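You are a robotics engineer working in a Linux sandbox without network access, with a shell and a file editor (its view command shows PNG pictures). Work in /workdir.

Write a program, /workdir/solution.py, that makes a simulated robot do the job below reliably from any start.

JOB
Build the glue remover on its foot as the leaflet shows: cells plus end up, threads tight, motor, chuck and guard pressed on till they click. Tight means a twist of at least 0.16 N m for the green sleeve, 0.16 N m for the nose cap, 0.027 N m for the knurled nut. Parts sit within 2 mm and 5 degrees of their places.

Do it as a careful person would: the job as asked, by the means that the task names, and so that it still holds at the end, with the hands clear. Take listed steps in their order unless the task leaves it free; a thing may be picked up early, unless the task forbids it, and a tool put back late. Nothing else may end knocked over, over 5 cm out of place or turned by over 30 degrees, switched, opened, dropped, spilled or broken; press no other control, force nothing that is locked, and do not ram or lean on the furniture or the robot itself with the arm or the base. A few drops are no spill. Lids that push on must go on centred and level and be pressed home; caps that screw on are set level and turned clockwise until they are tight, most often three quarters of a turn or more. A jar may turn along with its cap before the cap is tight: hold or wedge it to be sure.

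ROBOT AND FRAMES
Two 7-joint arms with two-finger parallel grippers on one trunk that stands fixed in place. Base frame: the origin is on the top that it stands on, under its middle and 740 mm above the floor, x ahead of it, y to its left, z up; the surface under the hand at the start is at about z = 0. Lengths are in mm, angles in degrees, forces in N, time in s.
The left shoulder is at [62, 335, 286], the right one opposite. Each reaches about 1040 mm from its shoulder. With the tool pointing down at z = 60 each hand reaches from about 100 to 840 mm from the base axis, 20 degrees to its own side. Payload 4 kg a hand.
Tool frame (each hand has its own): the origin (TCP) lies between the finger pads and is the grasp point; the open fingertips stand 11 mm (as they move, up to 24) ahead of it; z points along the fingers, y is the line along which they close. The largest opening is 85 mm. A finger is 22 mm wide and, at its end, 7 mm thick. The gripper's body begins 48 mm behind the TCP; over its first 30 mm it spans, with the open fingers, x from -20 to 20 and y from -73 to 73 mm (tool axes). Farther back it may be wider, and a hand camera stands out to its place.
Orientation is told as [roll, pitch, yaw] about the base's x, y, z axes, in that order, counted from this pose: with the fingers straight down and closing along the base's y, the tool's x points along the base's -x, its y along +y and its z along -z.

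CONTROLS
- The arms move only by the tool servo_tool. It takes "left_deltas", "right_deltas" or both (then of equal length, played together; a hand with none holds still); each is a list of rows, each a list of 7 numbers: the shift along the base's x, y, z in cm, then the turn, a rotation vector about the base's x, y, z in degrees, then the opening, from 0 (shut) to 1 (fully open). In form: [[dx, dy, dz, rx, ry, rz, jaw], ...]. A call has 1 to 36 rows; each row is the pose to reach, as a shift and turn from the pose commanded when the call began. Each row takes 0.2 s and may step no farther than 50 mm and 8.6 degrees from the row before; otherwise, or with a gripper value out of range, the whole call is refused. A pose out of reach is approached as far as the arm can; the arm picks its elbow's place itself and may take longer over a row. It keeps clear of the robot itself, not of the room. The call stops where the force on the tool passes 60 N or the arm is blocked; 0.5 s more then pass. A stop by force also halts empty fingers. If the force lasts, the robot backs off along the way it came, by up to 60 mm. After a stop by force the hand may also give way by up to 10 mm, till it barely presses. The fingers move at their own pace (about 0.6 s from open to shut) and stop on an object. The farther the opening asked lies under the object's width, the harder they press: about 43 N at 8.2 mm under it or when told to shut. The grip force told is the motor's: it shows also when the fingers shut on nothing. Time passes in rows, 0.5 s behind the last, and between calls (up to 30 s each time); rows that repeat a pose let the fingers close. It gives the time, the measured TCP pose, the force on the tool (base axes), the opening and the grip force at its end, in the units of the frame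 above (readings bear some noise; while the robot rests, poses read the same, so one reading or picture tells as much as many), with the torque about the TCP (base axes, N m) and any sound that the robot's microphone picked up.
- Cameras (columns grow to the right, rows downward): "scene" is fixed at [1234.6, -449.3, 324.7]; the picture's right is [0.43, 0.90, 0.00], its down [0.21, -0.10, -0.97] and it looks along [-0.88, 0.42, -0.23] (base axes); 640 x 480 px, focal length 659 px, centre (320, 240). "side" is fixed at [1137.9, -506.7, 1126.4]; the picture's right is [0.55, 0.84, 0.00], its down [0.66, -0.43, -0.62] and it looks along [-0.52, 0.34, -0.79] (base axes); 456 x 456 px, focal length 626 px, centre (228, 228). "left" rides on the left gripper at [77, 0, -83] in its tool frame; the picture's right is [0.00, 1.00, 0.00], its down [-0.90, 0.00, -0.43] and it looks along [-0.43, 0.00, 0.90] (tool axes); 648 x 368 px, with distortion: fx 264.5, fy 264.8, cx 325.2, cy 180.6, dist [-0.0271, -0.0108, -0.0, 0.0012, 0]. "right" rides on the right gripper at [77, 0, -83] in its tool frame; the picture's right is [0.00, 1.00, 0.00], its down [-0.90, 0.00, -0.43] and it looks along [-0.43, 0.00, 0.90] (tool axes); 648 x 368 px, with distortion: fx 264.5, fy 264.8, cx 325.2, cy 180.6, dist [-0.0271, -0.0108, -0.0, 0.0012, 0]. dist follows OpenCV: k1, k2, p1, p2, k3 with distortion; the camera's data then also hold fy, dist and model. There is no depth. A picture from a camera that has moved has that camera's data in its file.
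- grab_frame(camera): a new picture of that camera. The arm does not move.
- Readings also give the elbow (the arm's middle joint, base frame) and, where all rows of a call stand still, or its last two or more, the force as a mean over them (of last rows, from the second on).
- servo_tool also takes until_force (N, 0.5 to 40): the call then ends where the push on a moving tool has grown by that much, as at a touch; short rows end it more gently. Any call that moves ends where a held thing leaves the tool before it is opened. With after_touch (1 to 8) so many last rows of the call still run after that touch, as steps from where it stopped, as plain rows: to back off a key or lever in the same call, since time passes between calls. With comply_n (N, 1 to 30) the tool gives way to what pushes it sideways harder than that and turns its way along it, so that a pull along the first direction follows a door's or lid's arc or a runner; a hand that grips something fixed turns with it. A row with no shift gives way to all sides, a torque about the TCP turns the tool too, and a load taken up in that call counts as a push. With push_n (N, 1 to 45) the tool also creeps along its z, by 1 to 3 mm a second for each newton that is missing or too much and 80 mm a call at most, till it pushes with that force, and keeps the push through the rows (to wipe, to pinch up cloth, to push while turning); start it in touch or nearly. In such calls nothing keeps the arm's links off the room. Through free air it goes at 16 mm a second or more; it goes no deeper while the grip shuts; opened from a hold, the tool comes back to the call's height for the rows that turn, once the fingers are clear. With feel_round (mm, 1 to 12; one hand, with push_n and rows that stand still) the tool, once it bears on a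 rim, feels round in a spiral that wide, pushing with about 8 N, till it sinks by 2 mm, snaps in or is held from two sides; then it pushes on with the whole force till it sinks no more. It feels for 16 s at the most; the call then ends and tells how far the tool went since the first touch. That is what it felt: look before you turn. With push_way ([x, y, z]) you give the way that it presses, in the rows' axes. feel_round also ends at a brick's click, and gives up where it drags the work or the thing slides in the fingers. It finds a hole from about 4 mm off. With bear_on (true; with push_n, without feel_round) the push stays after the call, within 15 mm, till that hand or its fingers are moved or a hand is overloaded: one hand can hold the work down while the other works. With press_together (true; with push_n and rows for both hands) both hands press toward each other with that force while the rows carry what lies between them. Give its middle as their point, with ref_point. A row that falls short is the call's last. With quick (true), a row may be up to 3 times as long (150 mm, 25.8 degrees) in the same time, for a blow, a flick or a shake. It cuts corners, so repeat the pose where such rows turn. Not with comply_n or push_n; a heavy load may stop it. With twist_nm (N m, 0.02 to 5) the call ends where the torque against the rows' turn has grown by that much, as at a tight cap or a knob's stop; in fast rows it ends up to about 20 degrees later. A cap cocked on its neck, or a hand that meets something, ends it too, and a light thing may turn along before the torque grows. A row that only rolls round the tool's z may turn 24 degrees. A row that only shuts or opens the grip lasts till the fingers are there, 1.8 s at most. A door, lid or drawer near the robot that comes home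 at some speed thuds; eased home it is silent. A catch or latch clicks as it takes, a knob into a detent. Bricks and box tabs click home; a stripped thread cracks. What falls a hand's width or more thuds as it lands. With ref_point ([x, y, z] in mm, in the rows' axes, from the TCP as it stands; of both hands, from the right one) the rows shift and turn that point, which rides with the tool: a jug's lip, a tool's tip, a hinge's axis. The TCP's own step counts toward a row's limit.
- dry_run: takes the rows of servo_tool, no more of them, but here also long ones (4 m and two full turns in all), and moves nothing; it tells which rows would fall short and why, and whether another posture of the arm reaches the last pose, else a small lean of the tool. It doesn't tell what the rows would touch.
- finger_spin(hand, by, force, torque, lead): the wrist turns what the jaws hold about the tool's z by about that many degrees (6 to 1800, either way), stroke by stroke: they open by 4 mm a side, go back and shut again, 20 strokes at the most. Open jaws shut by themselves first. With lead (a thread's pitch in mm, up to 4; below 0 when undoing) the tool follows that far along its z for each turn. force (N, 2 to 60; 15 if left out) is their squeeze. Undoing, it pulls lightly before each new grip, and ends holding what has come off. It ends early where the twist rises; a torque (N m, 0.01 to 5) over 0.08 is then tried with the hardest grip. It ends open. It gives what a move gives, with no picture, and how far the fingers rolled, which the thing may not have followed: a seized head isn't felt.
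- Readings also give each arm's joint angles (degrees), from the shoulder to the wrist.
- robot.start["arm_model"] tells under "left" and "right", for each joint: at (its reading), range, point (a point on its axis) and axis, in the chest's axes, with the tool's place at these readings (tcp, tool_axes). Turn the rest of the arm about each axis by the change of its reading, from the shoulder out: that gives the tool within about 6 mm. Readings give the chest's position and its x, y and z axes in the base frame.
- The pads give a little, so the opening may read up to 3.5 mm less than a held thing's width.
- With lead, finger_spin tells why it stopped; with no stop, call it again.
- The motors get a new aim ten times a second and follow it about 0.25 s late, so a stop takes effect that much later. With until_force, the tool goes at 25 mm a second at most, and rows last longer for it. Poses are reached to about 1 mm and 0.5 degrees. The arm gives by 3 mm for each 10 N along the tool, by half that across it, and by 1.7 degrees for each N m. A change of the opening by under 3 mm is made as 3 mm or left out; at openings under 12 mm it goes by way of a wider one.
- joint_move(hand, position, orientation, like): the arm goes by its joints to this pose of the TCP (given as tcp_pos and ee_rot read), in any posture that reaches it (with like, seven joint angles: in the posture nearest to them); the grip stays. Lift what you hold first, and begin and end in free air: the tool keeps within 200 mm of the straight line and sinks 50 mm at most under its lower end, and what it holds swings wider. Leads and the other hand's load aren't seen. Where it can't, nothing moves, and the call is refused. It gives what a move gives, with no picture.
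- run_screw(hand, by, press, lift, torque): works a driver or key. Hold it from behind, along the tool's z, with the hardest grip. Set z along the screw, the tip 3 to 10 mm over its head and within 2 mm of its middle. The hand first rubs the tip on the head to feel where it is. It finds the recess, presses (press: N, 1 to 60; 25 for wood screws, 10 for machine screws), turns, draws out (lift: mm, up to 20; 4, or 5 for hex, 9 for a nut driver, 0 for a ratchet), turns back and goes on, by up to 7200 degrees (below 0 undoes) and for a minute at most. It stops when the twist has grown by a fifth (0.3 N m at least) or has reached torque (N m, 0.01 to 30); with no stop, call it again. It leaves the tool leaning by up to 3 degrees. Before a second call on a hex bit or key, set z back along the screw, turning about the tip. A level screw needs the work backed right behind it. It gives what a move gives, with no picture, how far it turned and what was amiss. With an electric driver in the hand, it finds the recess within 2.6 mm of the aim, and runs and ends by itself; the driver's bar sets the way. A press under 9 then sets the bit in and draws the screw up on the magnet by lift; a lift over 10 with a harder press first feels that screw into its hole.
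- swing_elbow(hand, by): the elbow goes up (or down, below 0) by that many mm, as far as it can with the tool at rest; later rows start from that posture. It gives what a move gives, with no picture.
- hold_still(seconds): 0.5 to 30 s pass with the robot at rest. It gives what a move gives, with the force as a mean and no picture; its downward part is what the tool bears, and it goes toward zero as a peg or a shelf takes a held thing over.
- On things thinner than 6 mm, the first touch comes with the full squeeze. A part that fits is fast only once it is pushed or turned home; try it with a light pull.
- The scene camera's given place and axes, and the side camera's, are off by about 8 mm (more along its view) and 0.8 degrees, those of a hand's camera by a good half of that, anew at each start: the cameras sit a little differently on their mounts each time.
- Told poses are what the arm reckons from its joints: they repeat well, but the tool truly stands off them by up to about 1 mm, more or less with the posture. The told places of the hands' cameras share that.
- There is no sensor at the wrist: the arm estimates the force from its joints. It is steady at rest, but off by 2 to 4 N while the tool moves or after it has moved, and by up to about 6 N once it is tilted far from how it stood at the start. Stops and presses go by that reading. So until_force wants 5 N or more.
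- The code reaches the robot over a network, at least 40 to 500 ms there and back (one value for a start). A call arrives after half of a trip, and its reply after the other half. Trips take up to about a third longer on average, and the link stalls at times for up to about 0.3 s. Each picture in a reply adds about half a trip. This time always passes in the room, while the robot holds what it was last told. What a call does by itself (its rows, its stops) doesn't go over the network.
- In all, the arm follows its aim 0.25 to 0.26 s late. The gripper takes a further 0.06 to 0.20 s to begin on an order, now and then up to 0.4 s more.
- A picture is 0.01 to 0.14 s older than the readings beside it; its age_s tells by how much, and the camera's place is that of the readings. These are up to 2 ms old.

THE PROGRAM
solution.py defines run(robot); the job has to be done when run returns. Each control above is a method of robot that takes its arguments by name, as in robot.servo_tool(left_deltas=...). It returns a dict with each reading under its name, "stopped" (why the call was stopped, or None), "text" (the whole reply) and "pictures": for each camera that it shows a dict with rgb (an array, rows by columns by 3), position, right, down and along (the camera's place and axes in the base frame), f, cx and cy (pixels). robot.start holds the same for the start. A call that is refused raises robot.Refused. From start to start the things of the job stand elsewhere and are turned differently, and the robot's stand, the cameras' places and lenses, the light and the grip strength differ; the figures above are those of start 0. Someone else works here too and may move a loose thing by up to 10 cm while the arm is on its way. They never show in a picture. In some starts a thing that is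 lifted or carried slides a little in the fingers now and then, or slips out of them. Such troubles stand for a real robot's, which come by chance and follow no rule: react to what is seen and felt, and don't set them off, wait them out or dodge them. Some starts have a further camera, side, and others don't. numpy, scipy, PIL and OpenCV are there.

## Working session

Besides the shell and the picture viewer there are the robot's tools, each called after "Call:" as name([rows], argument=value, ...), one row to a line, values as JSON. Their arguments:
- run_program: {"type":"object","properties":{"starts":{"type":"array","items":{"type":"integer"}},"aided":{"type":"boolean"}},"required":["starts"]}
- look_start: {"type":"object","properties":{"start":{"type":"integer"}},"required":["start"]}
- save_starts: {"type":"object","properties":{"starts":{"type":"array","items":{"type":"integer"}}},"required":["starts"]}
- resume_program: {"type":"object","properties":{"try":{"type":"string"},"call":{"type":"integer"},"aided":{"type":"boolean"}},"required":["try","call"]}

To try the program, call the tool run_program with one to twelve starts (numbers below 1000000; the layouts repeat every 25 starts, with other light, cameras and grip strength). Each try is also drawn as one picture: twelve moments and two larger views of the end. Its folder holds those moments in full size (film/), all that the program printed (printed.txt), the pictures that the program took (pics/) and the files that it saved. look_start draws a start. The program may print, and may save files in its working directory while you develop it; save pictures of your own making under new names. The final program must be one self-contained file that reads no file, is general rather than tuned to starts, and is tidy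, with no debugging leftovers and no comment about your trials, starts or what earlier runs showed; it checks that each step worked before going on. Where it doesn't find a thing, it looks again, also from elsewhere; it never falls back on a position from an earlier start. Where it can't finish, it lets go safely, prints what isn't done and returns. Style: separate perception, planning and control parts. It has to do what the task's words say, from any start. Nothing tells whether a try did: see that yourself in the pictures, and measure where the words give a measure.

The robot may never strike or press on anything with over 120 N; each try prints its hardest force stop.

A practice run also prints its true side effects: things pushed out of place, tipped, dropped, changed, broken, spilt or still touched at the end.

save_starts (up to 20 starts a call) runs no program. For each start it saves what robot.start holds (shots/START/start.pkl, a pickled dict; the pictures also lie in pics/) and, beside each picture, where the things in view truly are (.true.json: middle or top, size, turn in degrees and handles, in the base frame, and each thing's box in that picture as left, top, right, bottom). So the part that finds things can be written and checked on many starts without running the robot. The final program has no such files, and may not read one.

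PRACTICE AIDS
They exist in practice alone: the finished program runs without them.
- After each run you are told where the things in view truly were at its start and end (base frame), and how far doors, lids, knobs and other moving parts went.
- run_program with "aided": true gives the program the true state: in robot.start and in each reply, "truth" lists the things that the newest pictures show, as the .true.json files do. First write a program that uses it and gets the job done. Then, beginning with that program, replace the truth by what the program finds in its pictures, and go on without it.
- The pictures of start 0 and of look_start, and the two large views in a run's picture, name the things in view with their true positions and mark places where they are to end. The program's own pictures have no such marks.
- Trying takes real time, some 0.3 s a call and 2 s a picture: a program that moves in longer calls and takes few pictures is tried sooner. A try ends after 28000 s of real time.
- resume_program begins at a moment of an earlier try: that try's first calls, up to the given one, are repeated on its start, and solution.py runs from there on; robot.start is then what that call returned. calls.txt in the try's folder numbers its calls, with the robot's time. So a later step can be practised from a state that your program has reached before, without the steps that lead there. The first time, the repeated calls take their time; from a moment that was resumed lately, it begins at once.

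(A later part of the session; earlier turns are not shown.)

```bash
cd /workdir && cat src/90_job.py
```

```text
# ======================================================================================
# The job
# ======================================================================================

class Job:
    """Builds the parts in their order, and checks each before going on."""

    SETBACKS_IN_A_ROW, SETBACKS_IN_ALL = 15, 60
    TOWER_ROOM = 92.0
    STACK, SLEEVE = PARTS[2:6], NAMED["green sleeve"]

    def __init__(self, robot):
        self.robot, self.done, self.in_doubt = robot, [], False
        self.setbacks = self.dead_ends = 0
        self.crew = Crew(robot)
        self.scene, self.fitter = self.crew.scene, Fitter(self.crew)

    def attempt(self, step):
        """Repeat a step until it passes without a setback."""
        allowed = min(self.setbacks + self.SETBACKS_IN_A_ROW, self.SETBACKS_IN_ALL)
        while self.setbacks < allowed:
            try:
                return step()
            except (Setback, self.robot.Refused) as setback:
                print("Setback:", setback)
                self.setbacks, self.in_doubt = self.setbacks + (3 if isinstance(setback, Lost) else 1), True
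                self.fitter.recover()
        raise Setback("too many setbacks")

    def work(self):
        self.attempt(self.crew.use)
        self.attempt(self.crew.survey)
        self.attempt(self.clear_round_foot)
        while len(self.done) < len(PARTS):
            self.attempt(self.build_next)

    def build_next(self):
        if self.in_doubt:
            self.review()
        part = PARTS[len(self.done)]
        if part not in self.scene.built:
            self.place(part)
            if not self.lodged(part):
                raise Setback("the %s doesn't sit right" % part.name)
        if isinstance(part.fastening, Click):
            self.click_home(part)
        elif isinstance(part.fastening, Thread):
            self.screw_tight(part)
        self.done.append(part)
        self.dead_ends = 0

    # ---- moving parts

    def clear_round_foot(self):
        """Move late parts away from the foot, where the growing tower would keep the hand from them."""
        def crowds(part):
            return part in self.scene.loose and not part.stand \
                and norm((self.scene.loose[part](part.shape.middle) - self.scene.foot.p)[:2]) < self.TOWER_ROOM

        self.crew.trace_strays(PARTS)
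        for part in PARTS[PARTS.index(NAMED["motor"]):]:
            if crowds(part) and self.crew.examine(part) and crowds(part):
                self.move_aside(part)

    def find(self, part):
        """Find a part. One that is nowhere to be seen may have rolled into the sleeve, which is then tipped out."""
        try:
            self.crew.find(part)
        except Lost:
            sleeve = self.SLEEVE
            if part.radius < sleeve.radius - 5 and self.crew.examine(sleeve):
                self.scene.last_seen[part] = self.scene.loose[sleeve](sleeve.shape.middle)
                self.move_aside(sleeve, on_end=True)
            raise

    def move_aside(self, part, on_end=False):
        for leeway in dict.fromkeys((self.fitter.leeway, Fitter.LEEWAYS[0])):
            carry = next(set_downs(self.scene, part, self.crew.workers(part), leeway, on_end), None)
            if carry is not None:
                self.fitter.take(part, carry)
                self.fitter.set_down(carry.goal, carry.over, carry.opening[1])
                return True
        return False

    def place(self, part):
        """Bring a part to its seat, by way of handier spots if need be."""
        for detours in range(6):
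            self.find(part)
            carry, to_seat = plan_toward_seat(self.scene, part, self.crew.workers(part), self.fitter.leeway,
                                              detours == 0 and not part.stand)
            if carry is None:
                self.make_room(part)
                continue
            self.fitter.take(part, carry)
            if to_seat:
                return self.fitter.insert()
            self.fitter.set_down(carry.goal, carry.over, carry.opening[1])
        raise Setback("the %s can't be brought to its seat" % part.name)

    def make_room(self, part):
        """Move the parts block or the nearest loose neighbour away from a part, or else drag the part clear."""
        plan = self.scene.block and plan_block_slide(self.scene, part, self.crew.workers(part), self.fitter.slid)
        if plan and self.fitter.slide_block(*plan):
            return
        centre = self.scene.loose[part](part.shape.middle)
        gaps = {other: norm(pose(other.shape.points) - centre).min() - part.shape.reach
                for other, pose in self.scene.loose.items() if other is not part and not other.stand}
        for other in sorted(gaps, key=gaps.get):
            if gaps[other] < 40 and self.crew.examine(other) and self.move_aside(other):
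                return
        self.fitter.misses, self.dead_ends = 0, self.dead_ends + 1
        if part in self.scene.loose:
            if self.dead_ends % 5 == 0:
                self.scene.rule_out(part, self.scene.loose[part])
            elif plan := plan_drag(self.scene, part, self.crew.workers(part)):
                return self.fitter.drag(part, *plan)
        raise Setback("there is no way to take hold of the %s" % part.name)

    # ---- checking and fastening

    def sits(self, part, height, margin):
        """Look whether a built part is level and centred, and at most a margin over this height."""
        if part not in self.scene.built or not self.crew.inspect(part):
            return False
        pose, seat = self.scene.built[part], self.scene.foot @ Pose([part.offset, 0, height])
        if pose.p[2] > seat.p[2] + margin or norm((pose.p - seat.p)[:2]) > (3.2 if part.slender else 2.4) \
                or slope_of(pose) > (2.4 if part.radius > 12 else 4.8):
            return False
        self.scene.built[part] = Pose([*pose.p[:2], seat.p[2]], pose.R)
        return True

    def lodged(self, part):
        heights = part.heights
        if part.fastening:
            return self.sits(part, heights.lodged, max(heights.caught + 0.7 - heights.lodged, 2.0)) \
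                and (part is not self.SLEEVE or self.stack_stands())
        return self.sits(part, heights.seat, 1.6 if part.flat else 3.0)

    def stack_stands(self):
        """Look whether the top of the loose stack still shows in the sleeve."""
        top = self.STACK[-1]
        pose = self.scene.built.get(top)
        if pose is None or not self.crew.inspect(top):
            return False
        self.scene.built[top] = pose
        return True

    def fixed(self, part):
        """Whether a part has clicked in, is on its thread or is trapped, so that it must not be pulled at."""
        return part in self.fitter.clicked or self.fitter.turned[part] > 0 \
            or part in self.scene.built and self.scene.built[part].p[2] < part.trapped

    def click_home(self, part):
        pressed = 0.0 if part in self.fitter.clicked else self.fitter.click(part)
        margin = 2.5 if part in self.fitter.clicked else 1.0 if pressed > 45 else 0.0
        if not self.sits(part, part.heights.seat, margin):
            if part in self.scene.built and part not in self.fitter.clicked:
                self.square_up(part)
            raise Setback("the %s hasn't clicked home" % part.name)

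    def screw_tight(self, part):
        tight = self.fitter.screw(part)
        run_down = self.fitter.turned[part] > 750
        if tight and self.sits(part, part.heights.seat, 2.6 if run_down else 1.3):
            return
        if tight and not run_down and part in self.scene.built:
            self.fitter.unscrew(part)
        raise Setback("the %s isn't screwed down tight" % part.name)

    def review(self):
        """After a setback: check the tower from the top down, and take off what doesn't sit right."""
        scene, part = self.scene, PARTS[len(self.done)]
        self.crew.trace_strays(PARTS[len(self.done) + 1:])
        at_tower = part not in scene.loose and norm((scene.last_seen.get(part, np.zeros(3)) - scene.foot.p)[:2]) < 45
        if part in scene.built or at_tower or self.fixed(part):
            if self.verify(part):
                self.in_doubt = False
                return
        elif part in scene.loose and scene.on_tower(part, scene.loose[part]):
            self.take_off(part)
        while self.done and self.exposed(self.done[-1]) and not self.verify(self.done[-1]):
            pass
        self.in_doubt = False

    def exposed(self, part):
        """Whether a part on top of the tower could have been knocked off its seat."""
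        return part.fastening is None or part in self.STACK

    def verify(self, part):
        """Whether the topmost part sits right, or can be made to. If not, it is taken off the tower."""
        scene = self.scene
        scene.built.setdefault(part, scene.seat(part, part.heights.lodged))
        if self.lodged(part):
            return True
        if part not in scene.built and part in self.done and self.lies_on_tower(part):
            scene.built[part] = scene.loose.pop(part)
        if part in scene.built and self.square_up(part) and self.lodged(part):
            return True
        if self.fixed(part) and (part in scene.built or part not in self.STACK):
            raise Setback("the %s is fastened but out of line" % part.name)
        self.fitter.clicked.discard(part)
        if part in self.done:
            self.done.remove(part)
        if part in scene.built:
            scene.loose[part] = scene.built.pop(part)
        self.take_off(part)
        return False

    def square_up(self, part):
        """Centre the loose stack that a part tops, or a trapped part. Tells whether it is such a part."""
        lowest = self.STACK[0] if part in self.STACK else part if self.scene.built[part].p[2] < part.trapped else None
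        if lowest is not None:
            self.fitter.square_up(lowest)
        return lowest is not None

    def lies_on_tower(self, part):
        return self.crew.find_near(part) and self.scene.on_tower(part, self.scene.loose[part])

    def take_off(self, part):
        if self.lies_on_tower(part) and not self.move_aside(part):
            raise Setback("the %s can't be taken off the tower" % part.name)

    def stand_clear(self):
        self.fitter.recover()
        self.crew.arm.grip(Arm.OPEN)
        self.crew.park(self.crew.arm)


def run(robot):
    job = None
    try:
        job = Job(robot)
        job.work()
    except (Setback, robot.Refused) as setback:
        print("Giving up:", setback)
    if job is not None:
        try:
            job.stand_clear()
        except (Setback, robot.Refused) as setback:
            print("The arm could not be parked:", setback)
    left = PARTS[len(job.done) if job else 0:]
    print("Not built: " + ", ".join(part.name for part in left) if left else "The glue remover is built.")
```

```bash
cd /workdir && cat src/85_handling.py
```

```text
# ======================================================================================
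# Control: taking, placing and fastening parts
# ======================================================================================

class Fitter:
    """Handles one part at a time with the crew's working arm."""

    # How the aim at a seat changes from try to try: a keyed part is turned, any other is shifted.
    TWISTS = [upright((0, 0, 0), yaw) for yaw in (0, 0, 6, -6)]
    SHIFTS = [Pose(), Pose()] + [Pose(turn(Z * yaw) @ X * 1.5) for yaw in (0, 120, 240)]
    LEEWAYS = (0.6, 2.1, 3.6)

    def __init__(self, crew):
        self.crew, self.scene = crew, crew.scene
        self.part = self.held = self.carry = self.origin = None
        self.clicked, self.turned = set(), dict.fromkeys(PARTS, 0.0)
        self.misses, self.regrips, self.slid = 0, 0, np.zeros(3)

    @property
    def arm(self):
        return self.crew.arm

    @property
    def load(self):
        return np.r_[self.held(self.part.shape.middle), self.part.shape.reach]

    @property
    def leeway(self):
        """The room that the hand is to have at a part. It varies with the misses, so that they aren't repeated."""
        return self.LEEWAYS[self.misses % 3]

    def _grips(self, width):
        return max(width - 4.0, 1.0) < self.arm.width < width + 2.0

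    def _approach(self, tool):
        """Move down to a pose in free air."""
        stopped = self.arm.move(tool, step=5, until_force=9)
        if stopped and norm(self.arm.pose.p - tool.p) > 3:
            raise Setback("the hand was stopped on its way down: %s" % stopped)

    def take(self, part, carry):
        """Pick a part up as planned, and learn how it sits in the fingers."""
        arm, scene = self.crew.use(carry.side), self.scene
        self.crew.go([carry.above])
        arm.grip(carry.opening[0])
        pose = scene.loose[part]
        others = scene.near(pose.p, part)
        self.misses += 1
        self._approach((pose @ carry.grasp).shifted(Z * 22))
        view, wobble = arm.look(), 1.0 * (part.stand is not None)
        freedom = [0.15 if part.slender else 1.0, 1.2, 0.2, wobble, 0, 1.0 * lies(pose)]
        pose = refine([view], part.shape, pose, freedom, level_axes(view.tool), others)
        if rating([view], part.shape, pose, others) < (0.05 if part.slender else 0.17):
            raise Setback("the %s is no longer where it was" % part.name)
        tool = pose @ carry.grasp
        if carry.opening[0] < carry.width + 10:
            arm.move(tool.shifted(Z * 18))
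            arm.align(np.zeros(3), tool.p)
            tool = arm.aim.shifted(Z * (tool.p - arm.pose.p)[2])
        if carry.by_touch:
            arm.move(tool.shifted(Z * 4), step=3, until_force=7)
            if not arm.sink(13, 0.8, 5) or arm.pose.p[2] > tool.p[2] + 3.5:
                raise Setback("the fingertips didn't come to rest beside the %s" % part.name)
            pose = pose.shifted(Z * (arm.pose.p[2] - fingertip(arm.width) + fingertip(carry.width) - tool.p[2]))
        elif arm.move(tool, step=3, until_force=7):
            if arm.pose.p[2] > tool.p[2] + 2.0:
                raise Setback("the fingers met something above the %s" % part.name)
            arm.move(arm.aim.shifted(Z * 0.7))
        width = arm.grip(0)
        if not self._grips(carry.width):
            arm.grip(carry.opening[0])
            if width < 1.0 and self.misses % 3 == 0:
                scene.rule_out(part, pose)
            raise Setback("the fingers shut to %.1f mm on the %s" % (width, part.name))
        self.part, self.carry, self.origin, self.misses = part, carry, pose, 0
        self.held = fit_gripped(arm.look(), part, pose, others)
        scene.forget(part)
        scene.ruled_out.clear()
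        arm.move(arm.aim.shifted(Z * 8), step=2)
        arm.move(arm.aim.shifted(Z * (arm.chain.pose(carry.above).p - arm.aim.p)[2]), step=12)
        self._check_hold()

    def _check_hold(self, view=None):
        """Make sure that the part is still in the fingers, and with a picture, where."""
        if self.arm.said("left the tool"):
            self.arm.grip(0)
        if not self._grips(self.carry.width):
            part, self.part = self.part, None
            self.scene.last_seen[part] = self.arm.pose(self.held(part.shape.middle))
            raise Setback("the %s slipped out of the fingers" % part.name)
        if view is not None:
            self.held = fit_held(view, self.part, self.held)

    def _let_go(self, opening):
        self.part = None
        self.arm.grip(opening)
        self.arm.move(self.arm.aim.shifted(Z * 30), step=6)

    def set_down(self, pose, over, opening):
        """Put the held part down at a pose, coming from the posture over."""
        arm, part = self.arm, self.part
        self.crew.go([over], self.load)
        self._check_hold(arm.look())
        self._approach((pose @ self.held.inv()).shifted(Z * 5))
        arm.sink(13, 1.0, 5)
        self._check_hold()
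        placed = pose.shifted((arm.pose(self.held.p) - pose.p) * [1, 1, 0])
        self._let_go(opening)
        self.scene.loose[part] = placed

    def insert(self):
        """Bring the held part to its seat, feel it in and let go."""
        arm, scene, part, carry, heights = self.arm, self.scene, self.part, self.carry, self.part.heights
        turned = upright((0, 0, 0), carry.goal.yaw - scene.seat(part, 0).yaw)
        top = scene.tower_top()
        self.crew.go([carry.over], self.load)
        arm.snapped = False
        for change in self.TWISTS if part.keyed else self.SHIFTS:
            self._check_hold()
            arm.move(scene.seat(part, top + 22) @ turned @ self.held.inv(), step=8, rest=1)
            view, gripped = arm.look(), self.held
            self._check_hold(view)
            if self.regrips < 2 and (norm(self.held.p - gripped.p) > 2.5 or angle_between(self.held.axis, gripped.axis) > 3.5):
                self.regrips += 1
                raise Setback("the %s has slid in the fingers and has to be taken anew" % part.name)
            error = scene.misplacement(view, others=[(part.shape, view.tool @ self.held)])
            seat = (scene.seat(part, heights.lodged) @ turned @ change).shifted(error)
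            if self.crew.obstacles(arm).hand_gap([seat.shifted(Z * 2 - error) @ self.held.inv()],
                                                 hand_boxes(carry.width, carry.width)) <= 0:
                raise Setback("the %s has slid too far in the fingers" % part.name)
            start = seat.shifted(Z * (top + (18 if part.slender else 4) - heights.lodged))
            self._approach(start @ self.held.inv())
            if part.guide:
                self._thread_over(scene.top_of(NAMED[part.guide]) + error, seat.p)
            if self._feel_in(seat):
                if part.top_heavy:
                    # The stack rocks as it is let go; it settles between the pads before they open wide.
                    arm.play([arm.aim] * 6, carry.width + 2.5)
                self._let_go(carry.opening[1])
                self._listen(part)
                scene.built[part], self.regrips = scene.seat(part, heights.lodged) @ turned, 0
                return
        raise Setback("the %s doesn't go in" % part.name)

    def _thread_over(self, tip, seat):
        """Lower the held part over the tip of its guide, which may lean, and then in line with its seat."""
        for target, depth in ((tip, 20), (seat, 16)):
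            self.arm.align(self.held.p, target)
            if self.arm.sink(depth, 2.0, 6):
                break

    def _feel_in(self, seat):
        """Lower the held part along its seat's axis, past whatever it catches on. Tells whether it is
        in, or so far down that it has to stay there."""
        arm, part, heights = self.arm, self.part, self.part.heights

        def height():
            self._check_hold()
            return arm.pose(self.held.p)[2] - seat.p[2] + heights.lodged

        def astray():
            return norm((arm.pose(self.held.p) - seat.p)[:2]) > 5.5

        if height() > heights.entry + 7:
            arm.align(self.held.p, seat.p)
            if arm.sink(height() - heights.entry - 3, 1.5 if part.slender else 4.0, 6) and part.slender:
                # The camera can't tell how far a rod has slid out of the fingers, but the early touch does.
                self.held = self.held @ Pose(Z * (heights.entry - 1 - height()))
                arm.move(arm.aim.shifted(Z * 4), step=2, rest=1)
        arm.align(self.held.p, seat.p)
        rest_force = arm.force
        for _ in range(6):
            arm.sink(height() - heights.seat + 3, 1.0 if height() < heights.seat + 22 else 2.0, 6)
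            touched = height()
            arm.push(rest_force[2] + 8)
            if part.keyed and height() > max(heights.caught, touched - 1.5):
                about = arm.pose(self.held.p)
                arm.push(rest_force[2] + 7, [arm.aim.turned(turn(Z * angle), about) for angle in (2, 4, 2, 0, -2, -4, -2, 0, 0)])
            if height() > max(heights.caught, touched - 1.5) and not astray():
                arm.push(rest_force[2] + 9, feel_round=2.5)
            if heights.seat - 6 < height() < heights.caught and not astray():
                return True
            if height() > touched - 1.5 or height() < heights.caught or astray():
                break
        if height() < part.trapped:
            return True
        self._draw_out(self.scene.tower_top() + 8 - height(), rest_force)
        return False

    def _draw_out(self, lift, rest_force):
        """Lift the held part straight up, though the arm may be pressing it to one side."""
        arm = self.arm
        place = arm.pose(self.held.p)
        arm.move(arm.aim.shifted(Arm.GIVE * (arm.force - rest_force) * [1, 1, 0] + Z * 7), step=2, rest=1)
        arm.align(self.held.p, place)
        self._check_hold()
        arm.move(arm.aim.shifted(Z * (lift - 7)), step=3)

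    def drag(self, part, stroke, tools):
        """Press the shut fingertips lightly on a loose part and draw it along."""
        side, index, posture = plan_stand(tools, 60, self.crew.workers(part), 40)
        arm = self.crew.use(side)
        self.crew.go([posture])
        arm.grip(0)
        self._approach(tools[index].shifted(Z * 6))
        arm.align(np.zeros(3), tools[index].p)
        if arm.sink(14, 1.0, 5):
            arm.move(arm.aim.shifted(-Z * 1.5), step=1)
            arm.move(arm.aim.shifted(stroke), step=2, until_force=14)
            self.scene.loose[part] = self.scene.loose[part].shifted(0.75 * (arm.pose.p - tools[index].p) * [1, 1, 0])
        arm.move(arm.aim.shifted(Z * 40), step=5)

    def slide_block(self, slide, grips):
        """Take the parts block by its sides and slide it. Tells whether an arm could get at it."""
        choice = plan_stand([tool for tool, _ in grips], 60, self.crew.workers(), 40)
        if choice is None:
            return False
        side, index, posture = choice
        arm, (tool, opening) = self.crew.use(side), grips[index]
        self.crew.go([posture])
        arm.grip(opening)
        self._approach(tool)
        if abs(arm.grip(0) - 2 * BLOCK.high[1]) < 4:
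            arm.move(arm.aim.shifted(slide), step=2, until_force=12)
        moved = (arm.pose.p - tool.p) * [1, 1, 0]
        self.slid = self.slid + moved
        self.scene.move_block(self.scene.block.shifted(moved))
        arm.grip(opening)
        arm.move(arm.aim.shifted(Z * 40), step=8)
        return True

    def recover(self):
        """After a setback: put back what the hand holds, or else put it down where it is, and clear the hand."""
        for put_away in (self._put_back, self._put_down):
            try:
                if self.part is not None:
                    self._check_hold()
                    put_away()
            except Setback as setback:
                print("While putting a part away:", setback)
        self.crew.rise()

    def _put_back(self):
        self.set_down(self.origin, self.carry.above, self.carry.opening[0])

    def _put_down(self):
        self.arm.sink(400, 5.0, 6)
        self.scene.last_seen[self.part] = self.arm.pose(self.held(self.part.shape.middle))
        self._let_go(self.carry.opening[0])

    def _stand_at(self, poses, opening, elbow_room):
        """Bring the hand down to just over one of these upright poses at the tower. Gives that pose."""
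        scene = self.scene
        choice = plan_stand(poses, scene.tower_top() + 55 - poses[0].p[2], self.crew.workers(), elbow_room)
        if choice is None:
            raise Setback("no arm reaches the tower from above")
        side, index, posture = choice
        on_foot = scene.foot.inv() @ poses[index]
        arm = self.crew.use(side)
        self.crew.go([posture])
        arm.grip(opening)
        tool = (scene.foot @ on_foot).shifted(scene.misplacement(arm.look()))
        self._approach(tool.shifted(Z * 5))
        arm.align(np.zeros(3), tool.p)
        return tool

    def _stand_over(self, part, tips, width, opening, elbow_room):
        """Bring the upright hand to a built part, the fingertips at a height on it. Gives the tool's pose there."""
        p = self.scene.built[part](Z * tips) + Z * fingertip(width)
        return self._stand_at([Pose(p, turn(Z * yaw) @ TOOL_DOWN) for yaw in range(0, 360, 30)], opening, elbow_room)

    def click(self, part):
        """Press on a built part with the fingertips, ever harder, until it snaps in. Gives the last force."""
        height, opening = part.fastening
        tool = self._stand_over(part, height, opening, opening, 40)
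        arm, path = self.arm, []
        arm.snapped, rest_force = False, arm.force[2]
        if not arm.sink(12, 1.0, 5) and not arm.snapped:
            raise Setback("the fingertips didn't meet the %s" % part.name)
        while not arm.snapped and arm.force[2] - rest_force < 50 and len(path) < 24:
            path.append(arm.aim)
            if arm.play([arm.aim.shifted((tool.p - arm.pose.p) * [0.7, 0.7, 0] - Z * 2.0)] * 3):
                break
        pressed = arm.force[2] - rest_force
        arm.play(path[::-2] + [tool.shifted(Z * lift) for lift in (4, 15, 30)])
        self._listen(part)
        return pressed

    def _listen(self, part):
        if self.arm.snapped and isinstance(part.fastening, Click):
            self.clicked.add(part)

    def screw(self, part):
        """Run a built part down its thread and tighten it. Tells whether the torque was reached."""
        thread = part.fastening
        tool = self._stand_over(part, thread.tips, 2 * part.radius, 2 * part.radius + 12, 90)
        arm, stops = self.arm, 0
        arm.sink(arm.pose.p[2] - tool.p[2], 2.0, 8)
        for _ in range(6):
            rolled, tight = arm.spin(540, thread)
            self.turned[part] += rolled
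            stops = stops + 1 if tight else 0
            if stops == 2:
                break
        if stops == 2 and thread.play:
            self._straighten_stack(part)
        arm.move(arm.aim.shifted(Z * 30), step=6)
        return stops == 2

    def _straighten_stack(self, part):
        """Turn a tightened part back with the loose stack that went along, which gives way long before the thread."""
        arm, thread = self.arm, part.fastening
        arm.grip(2 * part.radius - 1.5)
        arm.move(arm.aim.turned(turn(Z * thread.play)), turn_step=0.75, rest=2)
        arm.grip(2 * part.radius + 8)

    def unscrew(self, part):
        """Back a part off a thread on which it has jammed, and set it level on the thread's start."""
        thread = part.fastening
        tool = self._stand_over(part, thread.tips, 2 * part.radius, 2 * part.radius + 12, 90)
        arm = self.arm
        arm.sink(arm.pose.p[2] - tool.p[2], 2.0, 8)
        arm.spin(-min(self.turned[part] + 120, 1200), thread._replace(torque=3 * thread.torque))
        self.turned[part] = 0.0
        arm.grip(0)
        arm.push(arm.force[2] + 6)
        arm.grip(2 * part.radius + 12)
        arm.move(arm.aim.shifted(Z * 30), step=6)

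    def square_up(self, lowest):
        """Centre a loose part on the tower, with all that is on it, between the fingers from two sides, and press it down."""
        scene, width = self.scene, 2 * lowest.radius
        p = scene.foot(Z * (max(lowest.heights.seat + 2, scene.tower_top() - 62) + fingertip(width)))
        for yaws in ((0, 180), (90, 270)):
            tool = self._stand_at([Pose(p, turn(Z * (scene.foot.yaw + yaw)) @ TOOL_DOWN) for yaw in yaws], Arm.OPEN, 40)
            arm = self.arm
            arm.move(tool, step=3, until_force=8)
            for opening in (width + 24, width + 12, 0):
                arm.grip(opening)
            about = arm.aim.p
            arm.push(arm.force[2] + 7, [arm.aim.turned(turn(Z * angle), about) for angle in (0, 3, 0, -3, 0, 0, 0)])
            arm.grip(width + 14)
            arm.move(arm.aim.shifted(Z * 30), step=6)
```

```bash
cd /workdir && cat src/62_grasps.py
```

```text
# ======================================================================================
# Planning: how to hold a part and where to take it
# ======================================================================================

# The tool's pose in the part's frame, the part's width between the pads, and a cost. by_touch tells
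# that the fingertips have to rest on something before they shut, and rolls, if given, the only turns
# about the part's axis at which the hold works. A skewed hold needs the fingers farther open by slack.
Hold = namedtuple("Hold", "pose width cost by_touch rolls slack", defaults=(False, None, 0.0))
# One carry. above and over are the postures from which the hand goes straight down, at either end,
# and opening gives the fingers' opening at either end.
Carry = namedtuple("Carry", "cost side grasp width by_touch opening above goal over")
# An arm that could do a move: what it has to avoid, its present posture and what choosing it costs.
Worker = namedtuple("Worker", "side obstacles posture extra")

TILTS = (0, 18, 35, 45, 56, 66, 78, 90, 105, 114, 124, 135, 145, 162, 180)
STEEPEST_LEAN = 56
SEAT = None
PAD_BOXES, FINGER_BOXES = [0, 4], [0, 1, 4, 5]


def holds_at(part, tilt, flip, slopes, underfoot, by_neck=False):
    """The best holds from the part's +x side, at one tilt to its axis, that keep the hand off the top
    that it rests on at these slopes. underfoot is the free height under the part at either end."""
    low, high, radius = part.neck if by_neck else (max(part.band[0], 0) if SEAT in slopes else 0.5, part.band[1], part.radius)
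    R, width, spared = turn(Y * tilt) @ TOOL_DOWN @ turn(Z * flip), 2 * radius, (0, low) if by_neck else part.spared
    boxes, tip = hand_boxes(width, width + 12), fingertip(width)
    by_touch = underfoot[0] + part.lift(slopes[0]) + part.lift(180 - slopes[0]) < 5
    ends = np.outer([min(low, part.band[0]), high], R[2])
    across, along = (a.ravel() for a in np.meshgrid(np.arange(round(ends[:, 0].min()) - 11, ends[:, 0].max() + 11),
                                                    np.arange(ends[:, 2].min(), ends[:, 2].max() + 20, 0.4) - tip))
    places = across[:, None] * R[:, 0] + along[:, None] * R[:, 2]
    room = np.full(len(places), 6.0)
    for slope, free in zip(slopes, (underfoot[0] + by_touch, underfoot[1])):
        normal, level, used = (Z, part.band[0], boxes[PAD_BOXES]) if slope is SEAT \
            else (turn(Y * slope)[:, 2], 1.0 - part.lift(slope) - free, boxes)
        room = np.minimum(room, places @ normal + (box_corners(used) @ R.T @ normal).min() - level)
    across, along, places, room = (a[room >= 0] for a in (across, along, places, room))

    def inside_pad(start, end, length):
        z = np.arange(start + 0.25, end, 0.5)
        sideways, depth = z * R[2, 0] - across[:, None], tip - (z * R[2, 2] - along[:, None])
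        return np.minimum(11 - np.abs(sideways), np.minimum(depth, length - depth)), sideways, depth

    margin, sideways, depth = inside_pad(low, high, 26)
    firm = (margin / min(2.5, 0.7 * part.radius)).clip(0, 1)
    length = firm.sum(1) * 0.5
    share = firm / (2 * length[:, None] + 1e-6)
    costs = 2.5 * (1 - np.minimum(length / min(high - low, 14), 1)) + 0.03 * np.abs((share * sideways).sum(1)) \
        + 0.02 * np.abs((share * depth).sum(1) - 8) + 0.03 * (6 - room)
    usable = length > (0.6 if by_touch else 0.33) * min(high - low, 12)
    if spared:
        usable &= inside_pad(*spared, 90)[0].max(1) < -0.5
    if not usable.any():
        return []
    first, last = across[usable].min(), across[usable].max()
    holds, bins = [], np.digitize(across, np.linspace(first + 0.5, last - 0.5, 6) if last > first + 1 else [last])
    for k in set(bins[usable]):
        best = np.argmin(costs + 100 * ~(usable & (bins == k)))
        pose = Pose(places[best], R)
        if box_gap(np.delete(boxes, FINGER_BOXES, 0), pose.local(part.shape.points)) > 0:
            holds.append(Hold(pose, width, costs[best] + 0.8 * by_neck, by_touch))
    return holds


def end_holds(part):
    """Holds by both ends, for a lying part that has no room beside it or lies crosswise far away."""
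    length, holds = part.shape.high[2], []
    for lean, flip, offset in itertools.product((0, -20, 20, -40, 40), (0, 180), (0, -4, 4, -7, 7)):
        R = turn(Z * lean) @ np.array([-Y, Z, -X]).T @ turn(Z * flip)
        lowest = (offset * R[0, 0] - 11 * abs(R[0, 0]) + part.radius - 1.0) / -R[0, 2]
        if lowest > 2.5 and length < 72:
            pose = Pose(Z * length / 2 + R @ [offset, 0, min(lowest, 9.0) - fingertip(length)], R)
            holds.append(Hold(pose, length, 2.0 + abs(offset) / 8 + abs(lean) / 45 + max(0, 5 - lowest) / 3))
    return holds


def corner_holds(part):
    """Holds for a slender part that lies on a top. The fingertips would ride over it, but the pads'
    corners reach lower when the hand leans along it."""
    holds, width = [], 2 * part.radius
    for (lean, cost), way, flip in itertools.product(((28, 1.0), (40, 1.3), (52, 1.8), (17, 2.4)), (-1, 1), (0, 180)):
        R = turn(Y * (SIDE + way * lean)) @ TOOL_DOWN @ turn(Z * flip)
        corner = R @ [-11 * np.sign(R[0, 0]), 0, fingertip(width)]
        holds.append(Hold(Pose([-part.radius, 0, part.centre] - corner, R), width, cost, True))
    return holds


def skewed(part, hold, angle):
    """A hold of a lying part, turned about the vertical. The fingers turn the part into line as they shut."""
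    return hold._replace(pose=hold.pose.turned(turn(X * angle), Z * part.centre), cost=hold.cost + 2.0,
                         slack=part.height * abs(np.sin(np.radians(angle))))


def holds_for(part, slopes, underfoot):
    """Holds that take a part from resting at one slope to resting at another, or to its seat; best first.
    It costs extra if the camera sees a long part end on, as it can't tell then how the part leans."""
    start, goal = slopes
    if part.knobs and start < 40 and underfoot[0] < 3:
        pose = Pose(Z * (part.height + fingertip(part.knobs)), TOOL_DOWN)
        return [Hold(pose, part.knobs, 1.0, True, (90, 270))] * (not goal)
    if part.slender and start == SIDE and underfoot[0] < 3:
        return corner_holds(part) * (goal == SIDE)
    lying = abs(start - SIDE) < 10 and goal == SIDE
    holds = end_holds(part) if lying and not part.flat else []
    for tilt, flip in itertools.product(TILTS, (0, 180)):
        leans = [abs(tilt - start), tilt / 2 if goal is SEAT else abs(tilt - goal)]
        if max(leans) <= STEEPEST_LEAN and not (flip and tilt % 180 == 0):
            end_on = 30 < tilt < 50 and not flip and not part.slender and part.height > 30
            extra = tilt / 70 + 1.2 * (flip > 0) + 0.6 * end_on if goal is SEAT else sum(leans) / 90
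            for by_neck in (False, True)[:1 + (part.neck is not None and lying)]:
                holds += [hold._replace(cost=hold.cost + extra)
                          for hold in holds_at(part, tilt, flip, slopes, underfoot, by_neck)]
    if lying and not part.flat and part.height < 25:
        holds += [skewed(part, hold, angle) for hold in holds if hold.pose.axis[0] < -0.999 for angle in (-15, 15)]
    return sorted(holds, key=lambda hold: hold.cost)


def approaches(obstacles, poses, least_lift, load=None, elbow_room=40.0):
    """Ways to come straight down to these tool poses, as (index of the pose, raised posture, cost)."""
    chain, (p, R) = obstacles.chain, stacked(poses)
    index, q = chain.postures(poses)
    found = [(index[:0], q[:0], np.zeros(0))]
    costs = chain.awkwardness(q) if len(q) else None
    for lift in (0, least_lift / 2, least_lift, least_lift + 50, least_lift + 110):
        if not len(q):
            break
        q, reached = chain.solve(p[index] + Z * lift, R[index], q, 4)
        gap = obstacles.arm_gap(q, with_hand=False)
        costs = costs + np.maximum(0, elbow_room - gap) / 70
        alive = reached & (chain.slack(q) > 3) & (gap > 8)
        clear = alive & (obstacles.arm_gap(q, load=load) > 12) if lift >= least_lift else alive & False
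        found.append((index[clear], q[clear], costs[clear]))
        index, q, costs = (a[alive & ~clear] for a in (index, q, costs))
    return [np.concatenate([f[k] for f in found]) for k in range(3)]


def room_to_open(obstacles, tool, hold, leeway=0.6):
    """A cost for how tight a hold is at this tool pose, and the opening at which the hand fits; None if it doesn't."""
    options, width, lifts = [], hold.width, (2.5 * hold.by_touch, 8, 20, 45)
    for side_gap, cost in ((7.0, 0.0), (4.0, 0.3), (2.0, 1.0)):
        opening = min(width + hold.slack + 2 * side_gap, 85.0)
        gap = obstacles.hand_gap([tool.shifted(Z * lift) for lift in lifts], hand_boxes(width, opening))
        if gap > leeway:
            options.append((cost + max(0, 4 - gap) / 2.5, opening))
        if gap > 4:
            break
    return min(options, default=None)


def upper_side(pose):
    """The turn about a part's axis that brings its x to its upper side."""
    return heading(pose.R[2]) if abs(pose.axis[2]) < 0.99 else 0.0


def plan_carry(scene, part, start, goal, slope, workers, leeway):
    """The best carry of a part to a goal pose at this slope, or to its SEAT, where it may be turned
    about the vertical. The hand takes it with some leeway to other things. None if there is no carry."""
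    things, best = workers[0].obstacles, None
    slopes = (slope_of(start) if part.leans(start) else part.rest_of(start), slope)
    underfoot = [scene.underfoot(part, pose) for pose in (start, goal)]
    yaws = np.arange(0, 360, 15 if part.keyed else 180 if part.slender and slope == SIDE else 30)
    drop = scene.tower_top(part) + 25 - part.heights.lodged if slope is SEAT else 60
    for hold in holds_for(part, slopes, underfoot):
        if best is not None and best.cost < hold.cost + 1.6:
            break
        rolls = np.array(hold.rolls or upper_side(start) + (yaws if abs(start.axis[2]) > 0.85 else yaws[:1]))
        grasps = [upright((0, 0, 0), roll) @ hold.pose for roll in rolls]
        picks = [(k, room) for k, grasp in enumerate(grasps) if (room := room_to_open(things, start @ grasp, hold, leeway))]
        if not picks:
            continue
        rest = goal @ upright((0, 0, 0), upper_side(goal))
        goals = [rest.turned(turn(Z * yaw), rest(Z * part.height / 2)) for yaw in yaws]
        places = [(k, room) for k, pose in enumerate(goals) if (room := room_to_open(things, pose @ hold.pose, hold))]
        load = np.r_[hold.pose.local(part.shape.middle), part.shape.reach]
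        for side, obstacles, q_now, extra in workers if places else ():
            if best is not None and best.cost < hold.cost + extra + 1.0:
                continue
            i, above, pick_costs = approaches(obstacles, [start @ grasps[k] for k, _ in picks], 60, load)
            if not len(i):
                continue
            j, over, place_costs = approaches(obstacles, [goals[k] @ hold.pose for k, _ in places], drop, load)
            if not len(j):
                continue
            (pick, pick_room), (place, place_room) = (map(np.array, zip(*found)) for found in (picks, places))
            costs = (pick_costs + pick_room[i, 0] + travel(above, q_now) / 2)[:, None] + place_costs \
                + place_room[j, 0] + travel(above[:, None], over) + hold.cost + extra
            if part.top_heavy and slope is SEAT:
                # The stack tips across the line of the cells, so that is where the pads have to stand.
                costs += 1.5 * np.array([(goals[k] @ hold.pose).R[:, 1] @ scene.foot.R[:, 0] for k in place[j]]) ** 2
            if part.keyed and slope is SEAT:
                costs[(rolls[pick[i], None] - yaws[place[j]]) % 180 != 0] = np.inf
            a, b = np.unravel_index(costs.argmin(), costs.shape)
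            if costs[a, b] < (best.cost if best else 50):
                roll = upright((0, 0, 0), -rolls[pick[i[a]]])
                best = Carry(costs[a, b], side, grasps[pick[i[a]]], hold.width, hold.by_touch,
                             (pick_room[i[a], 1], place_room[j[b], 1]), above[a], goals[place[j[b]]] @ roll, over[b])
    return best


def plan_stand(poses, lift, workers, elbow_room):
    """The best way down to one of these tool poses, as (side, index of the pose, raised posture), or None."""
    options = []
    for side, obstacles, q_now, extra in workers:
        index, raised, costs = approaches(obstacles, poses, lift, elbow_room=elbow_room)
        costs = costs + travel(raised, q_now) / 2 + np.abs(raised[:, 6]) / 250 + extra
        options += [(costs[k], side, index[k], raised[k]) for k in np.argsort(costs)[:1]]
    return min(options, key=lambda option: option[0])[1:] if options else None


def free_spots(scene, obstacles, count=2):
    """Roomy places on the table that an arm reaches easily, best first."""
    spots = plan_grid(scene.foot, (-450, -250), (450, 170))[::10, ::10].reshape(-1, 3) * [1, 1, 0] + Z * MAT_TOP
    fixed = np.vstack([obstacles.points, Obstacles.MAST[:2, :3], [pose.p for _, pose in scene.posts]])
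    room = cKDTree(fixed[:, :2]).query(spots[:, :2])[0]
    costs = np.maximum(0, 130 - room) / 40 + np.abs(norm((spots - obstacles.chain.shoulder)[:, :2]) - 470) / 150 \
        + norm(spots - scene.foot.p) / 500 + np.maximum(0, -100 - scene.foot.local(spots)[:, 1]) / 200 \
        + 100 * (room < 60) + 100 * (spots[:, 0] < 180)
    chosen = []
    for _ in range(count):
        if costs.min() < 50:
            chosen.append(spots[costs.argmin()])
            costs += 100 * (norm(spots - chosen[-1]) < 130)
    return chosen


def plan_to_seat(scene, part, start, workers, leeway):
    return plan_carry(scene, part, start, scene.seat(part, part.heights.lodged), SEAT, workers, leeway)


def plan_to_ledge(scene, part, workers, leeway):
    """The best carry that lays a slender part on the parts block, with one end sticking out where the
    fingers can get round it; or None."""
    options = []
    for x, side in itertools.product((-45, 10, 60), (-1, 1)):
        ledge = scene.block @ part.resting(SIDE, (x, side * (BLOCK.high[1] - 6.5), BLOCK_TOP), side * 90)
        if workers[0].obstacles.tree.query(ledge(Z * (part.height - 4)))[0] > 13 \
                and (onward := plan_to_seat(scene, part, ledge, workers, 3.0)) \
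                and (carry := plan_carry(scene, part, scene.loose[part], ledge, SIDE, workers, leeway)):
            options.append((carry.cost + onward.cost, carry))
    return min(options, key=lambda option: option[0])[1] if options else None


def set_downs(scene, part, workers, leeway, on_end=False):
    """The carries of a part to a free spot, if asked on either end; best first. A flat part is turned
    as far upright as one carry can, and then stays on its rim or tips over the right way."""
    start = scene.loose[part]
    if part.slender and scene.block is not None and (carry := plan_to_ledge(scene, part, workers, leeway)):
        yield carry
    if on_end:
        slopes = [UP, DOWN, SIDE]
    elif part.flat:
        slopes = [UP, 68, 80] + [SIDE] * (SIDE in part.rests) + [part.rest_of(start)]
    else:
        slopes = [SIDE] if part.slender else [UP, SIDE] if slope_of(start) < 45 else [SIDE, UP]
    for slope in slopes:
        spots = [(spot, worker) for worker in workers for spot in free_spots(scene, worker.obstacles)
                 if norm(spot - start(part.shape.middle)) > 50 or abs(slope - slope_of(start)) > 4]
        for fall in (0, 4):
            carries = [plan_carry(scene, part, start, part.resting(slope, spot + Z * fall), slope, [worker], leeway)
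                       for spot, worker in spots]
            if any(carries):
                yield from sorted(filter(None, carries), key=lambda carry: carry.cost)
                break


def plan_toward_seat(scene, part, workers, leeway, patient):
    """The next carry of a part: to its seat, or first to a spot from which it can go there, if that is
    needed or, when patient, clearly easier. Gives the carry and whether it ends at the seat."""
    start, direct = scene.loose[part], None
    if (part.slender or not part.leans(start)) and not scene.on_tower(part, start) and (slope_of(start) < 45 or not part.flat):
        direct = plan_to_seat(scene, part, start, workers, leeway)
    if direct and (direct.cost < 5.5 or not patient):
        return direct, True
    first = None
    for detour in set_downs(scene, part, workers, leeway):
        if direct and direct.cost < detour.cost + 1.5:
            break
        if part.flat or part.slender or plan_to_seat(scene, part, detour.goal, workers, leeway):
            return detour, False
        first = first or detour
    return (direct, True) if direct else (first, False)


def plan_drag(scene, part, workers):
    """A short stroke that drags a low part into the clear under the shut fingertips. Gives the stroke
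    and the tool poses that it may start from; or None."""
    pose, things = scene.loose[part], workers[0].obstacles
    own = pose(part.shape.points)
    if np.ptp(own[:, 2]) > 30 or scene.on_tower(part, pose):
        return None
    standing = cKDTree(things.points[things.points[:, 2] > own[:, 2].min() + 1.5])
    strokes = 24 * turns_about(Z, np.arange(0, 360, 30))[:, :, 0]
    rooms = np.array([[standing.query(own + share * stroke)[0].min() for share in np.linspace(0, 1, 5)] for stroke in strokes])
    useful = (rooms.min(1) > np.minimum(rooms[:, 0], 2) - 0.5) & (rooms[:, -1] > rooms[:, 0] + 4)
    spots = [0.0] + [-0.3, 0.3] * (lies(pose) and part.height > 30)
    for lean, spot, k in itertools.product((0, 15, 30), spots, [k for k in np.argsort(-rooms.sum(1)) if useful[k]][:5]):
        # A part that rolls moves half as far as the fingertips, which therefore start a little behind it.
        start = np.r_[pose(Z * (part.centre + spot * part.height))[:2], own[:, 2].max()] - strokes[k] / 5
        tools = []
        for yaw, roll in itertools.product(range(0, 360, 30), (0, 180)[:1 + (lean > 0)]):
            R = turn(Z * (heading(strokes[k]) + yaw)) @ turn(Y * lean) @ TOOL_DOWN @ turn(Z * roll)
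            tool = Pose(start - R @ [-9 * np.sign(R[2, 0].round(3)), 0, fingertip(0)], R)
            way = [tool.shifted(shift) for shift in (0 * Z, strokes[k] / 2, strokes[k], 20 * Z, 45 * Z)]
            if things.hand_gap(way, hand_boxes(0, 0)) > 1.0:
                tools.append(tool)
        if tools and plan_stand(tools, 60, workers, 40):
            return strokes[k], tools
    return None


def plan_block_slide(scene, part, workers, slid):
    """A short slide of the parts block, away from a part at its side, which together with earlier slides
    leaves it near its place. Gives the slide, and the ways to grip it with their openings; or None."""
    block, things = scene.block, workers[0].obstacles

    def gaps(points, slide):
        return norm(np.maximum(np.abs(block.shifted(slide).local(points)[:, :2]) - BLOCK.high[:2], 0))

    own, others = scene.loose[part](part.shape.points), things.points[things.points[:, 2] < BLOCK_TOP]
    own, others = own[own[:, 2] < own[:, 2].min() + 8], others[gaps(others, 0 * Z) > 0.5]
    slides = [slide for slide in 20 * turns_about(Z, np.arange(0, 360, 15))[:, :, 0] if norm(slid + slide) < 41]
    slide = max(slides, key=lambda slide: gaps(own, slide).min() + 4 * min(gaps(others, slide).min(), 4))
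    if gaps(own, 0 * Z).min() > 18 or gaps(own, slide).min() < gaps(own, 0 * Z).min() + 6 or own[:, 2].min() > 8:
        return None
    hold = Hold(Pose(Z * (5 + fingertip(2 * BLOCK.high[1])), TOOL_DOWN), 2 * BLOCK.high[1] + 6, 0.0)
    tools = [block @ upright(X * x, yaw) @ hold.pose for x in range(-96, 97, 24) for yaw in (0, 180)]
    grips = [(tool, room[1]) for tool in tools if (room := room_to_open(things, tool, hold))
             and cKDTree(own).query(tool(Z * 20))[0] > 45]
    return (slide, grips) if grips else None
```

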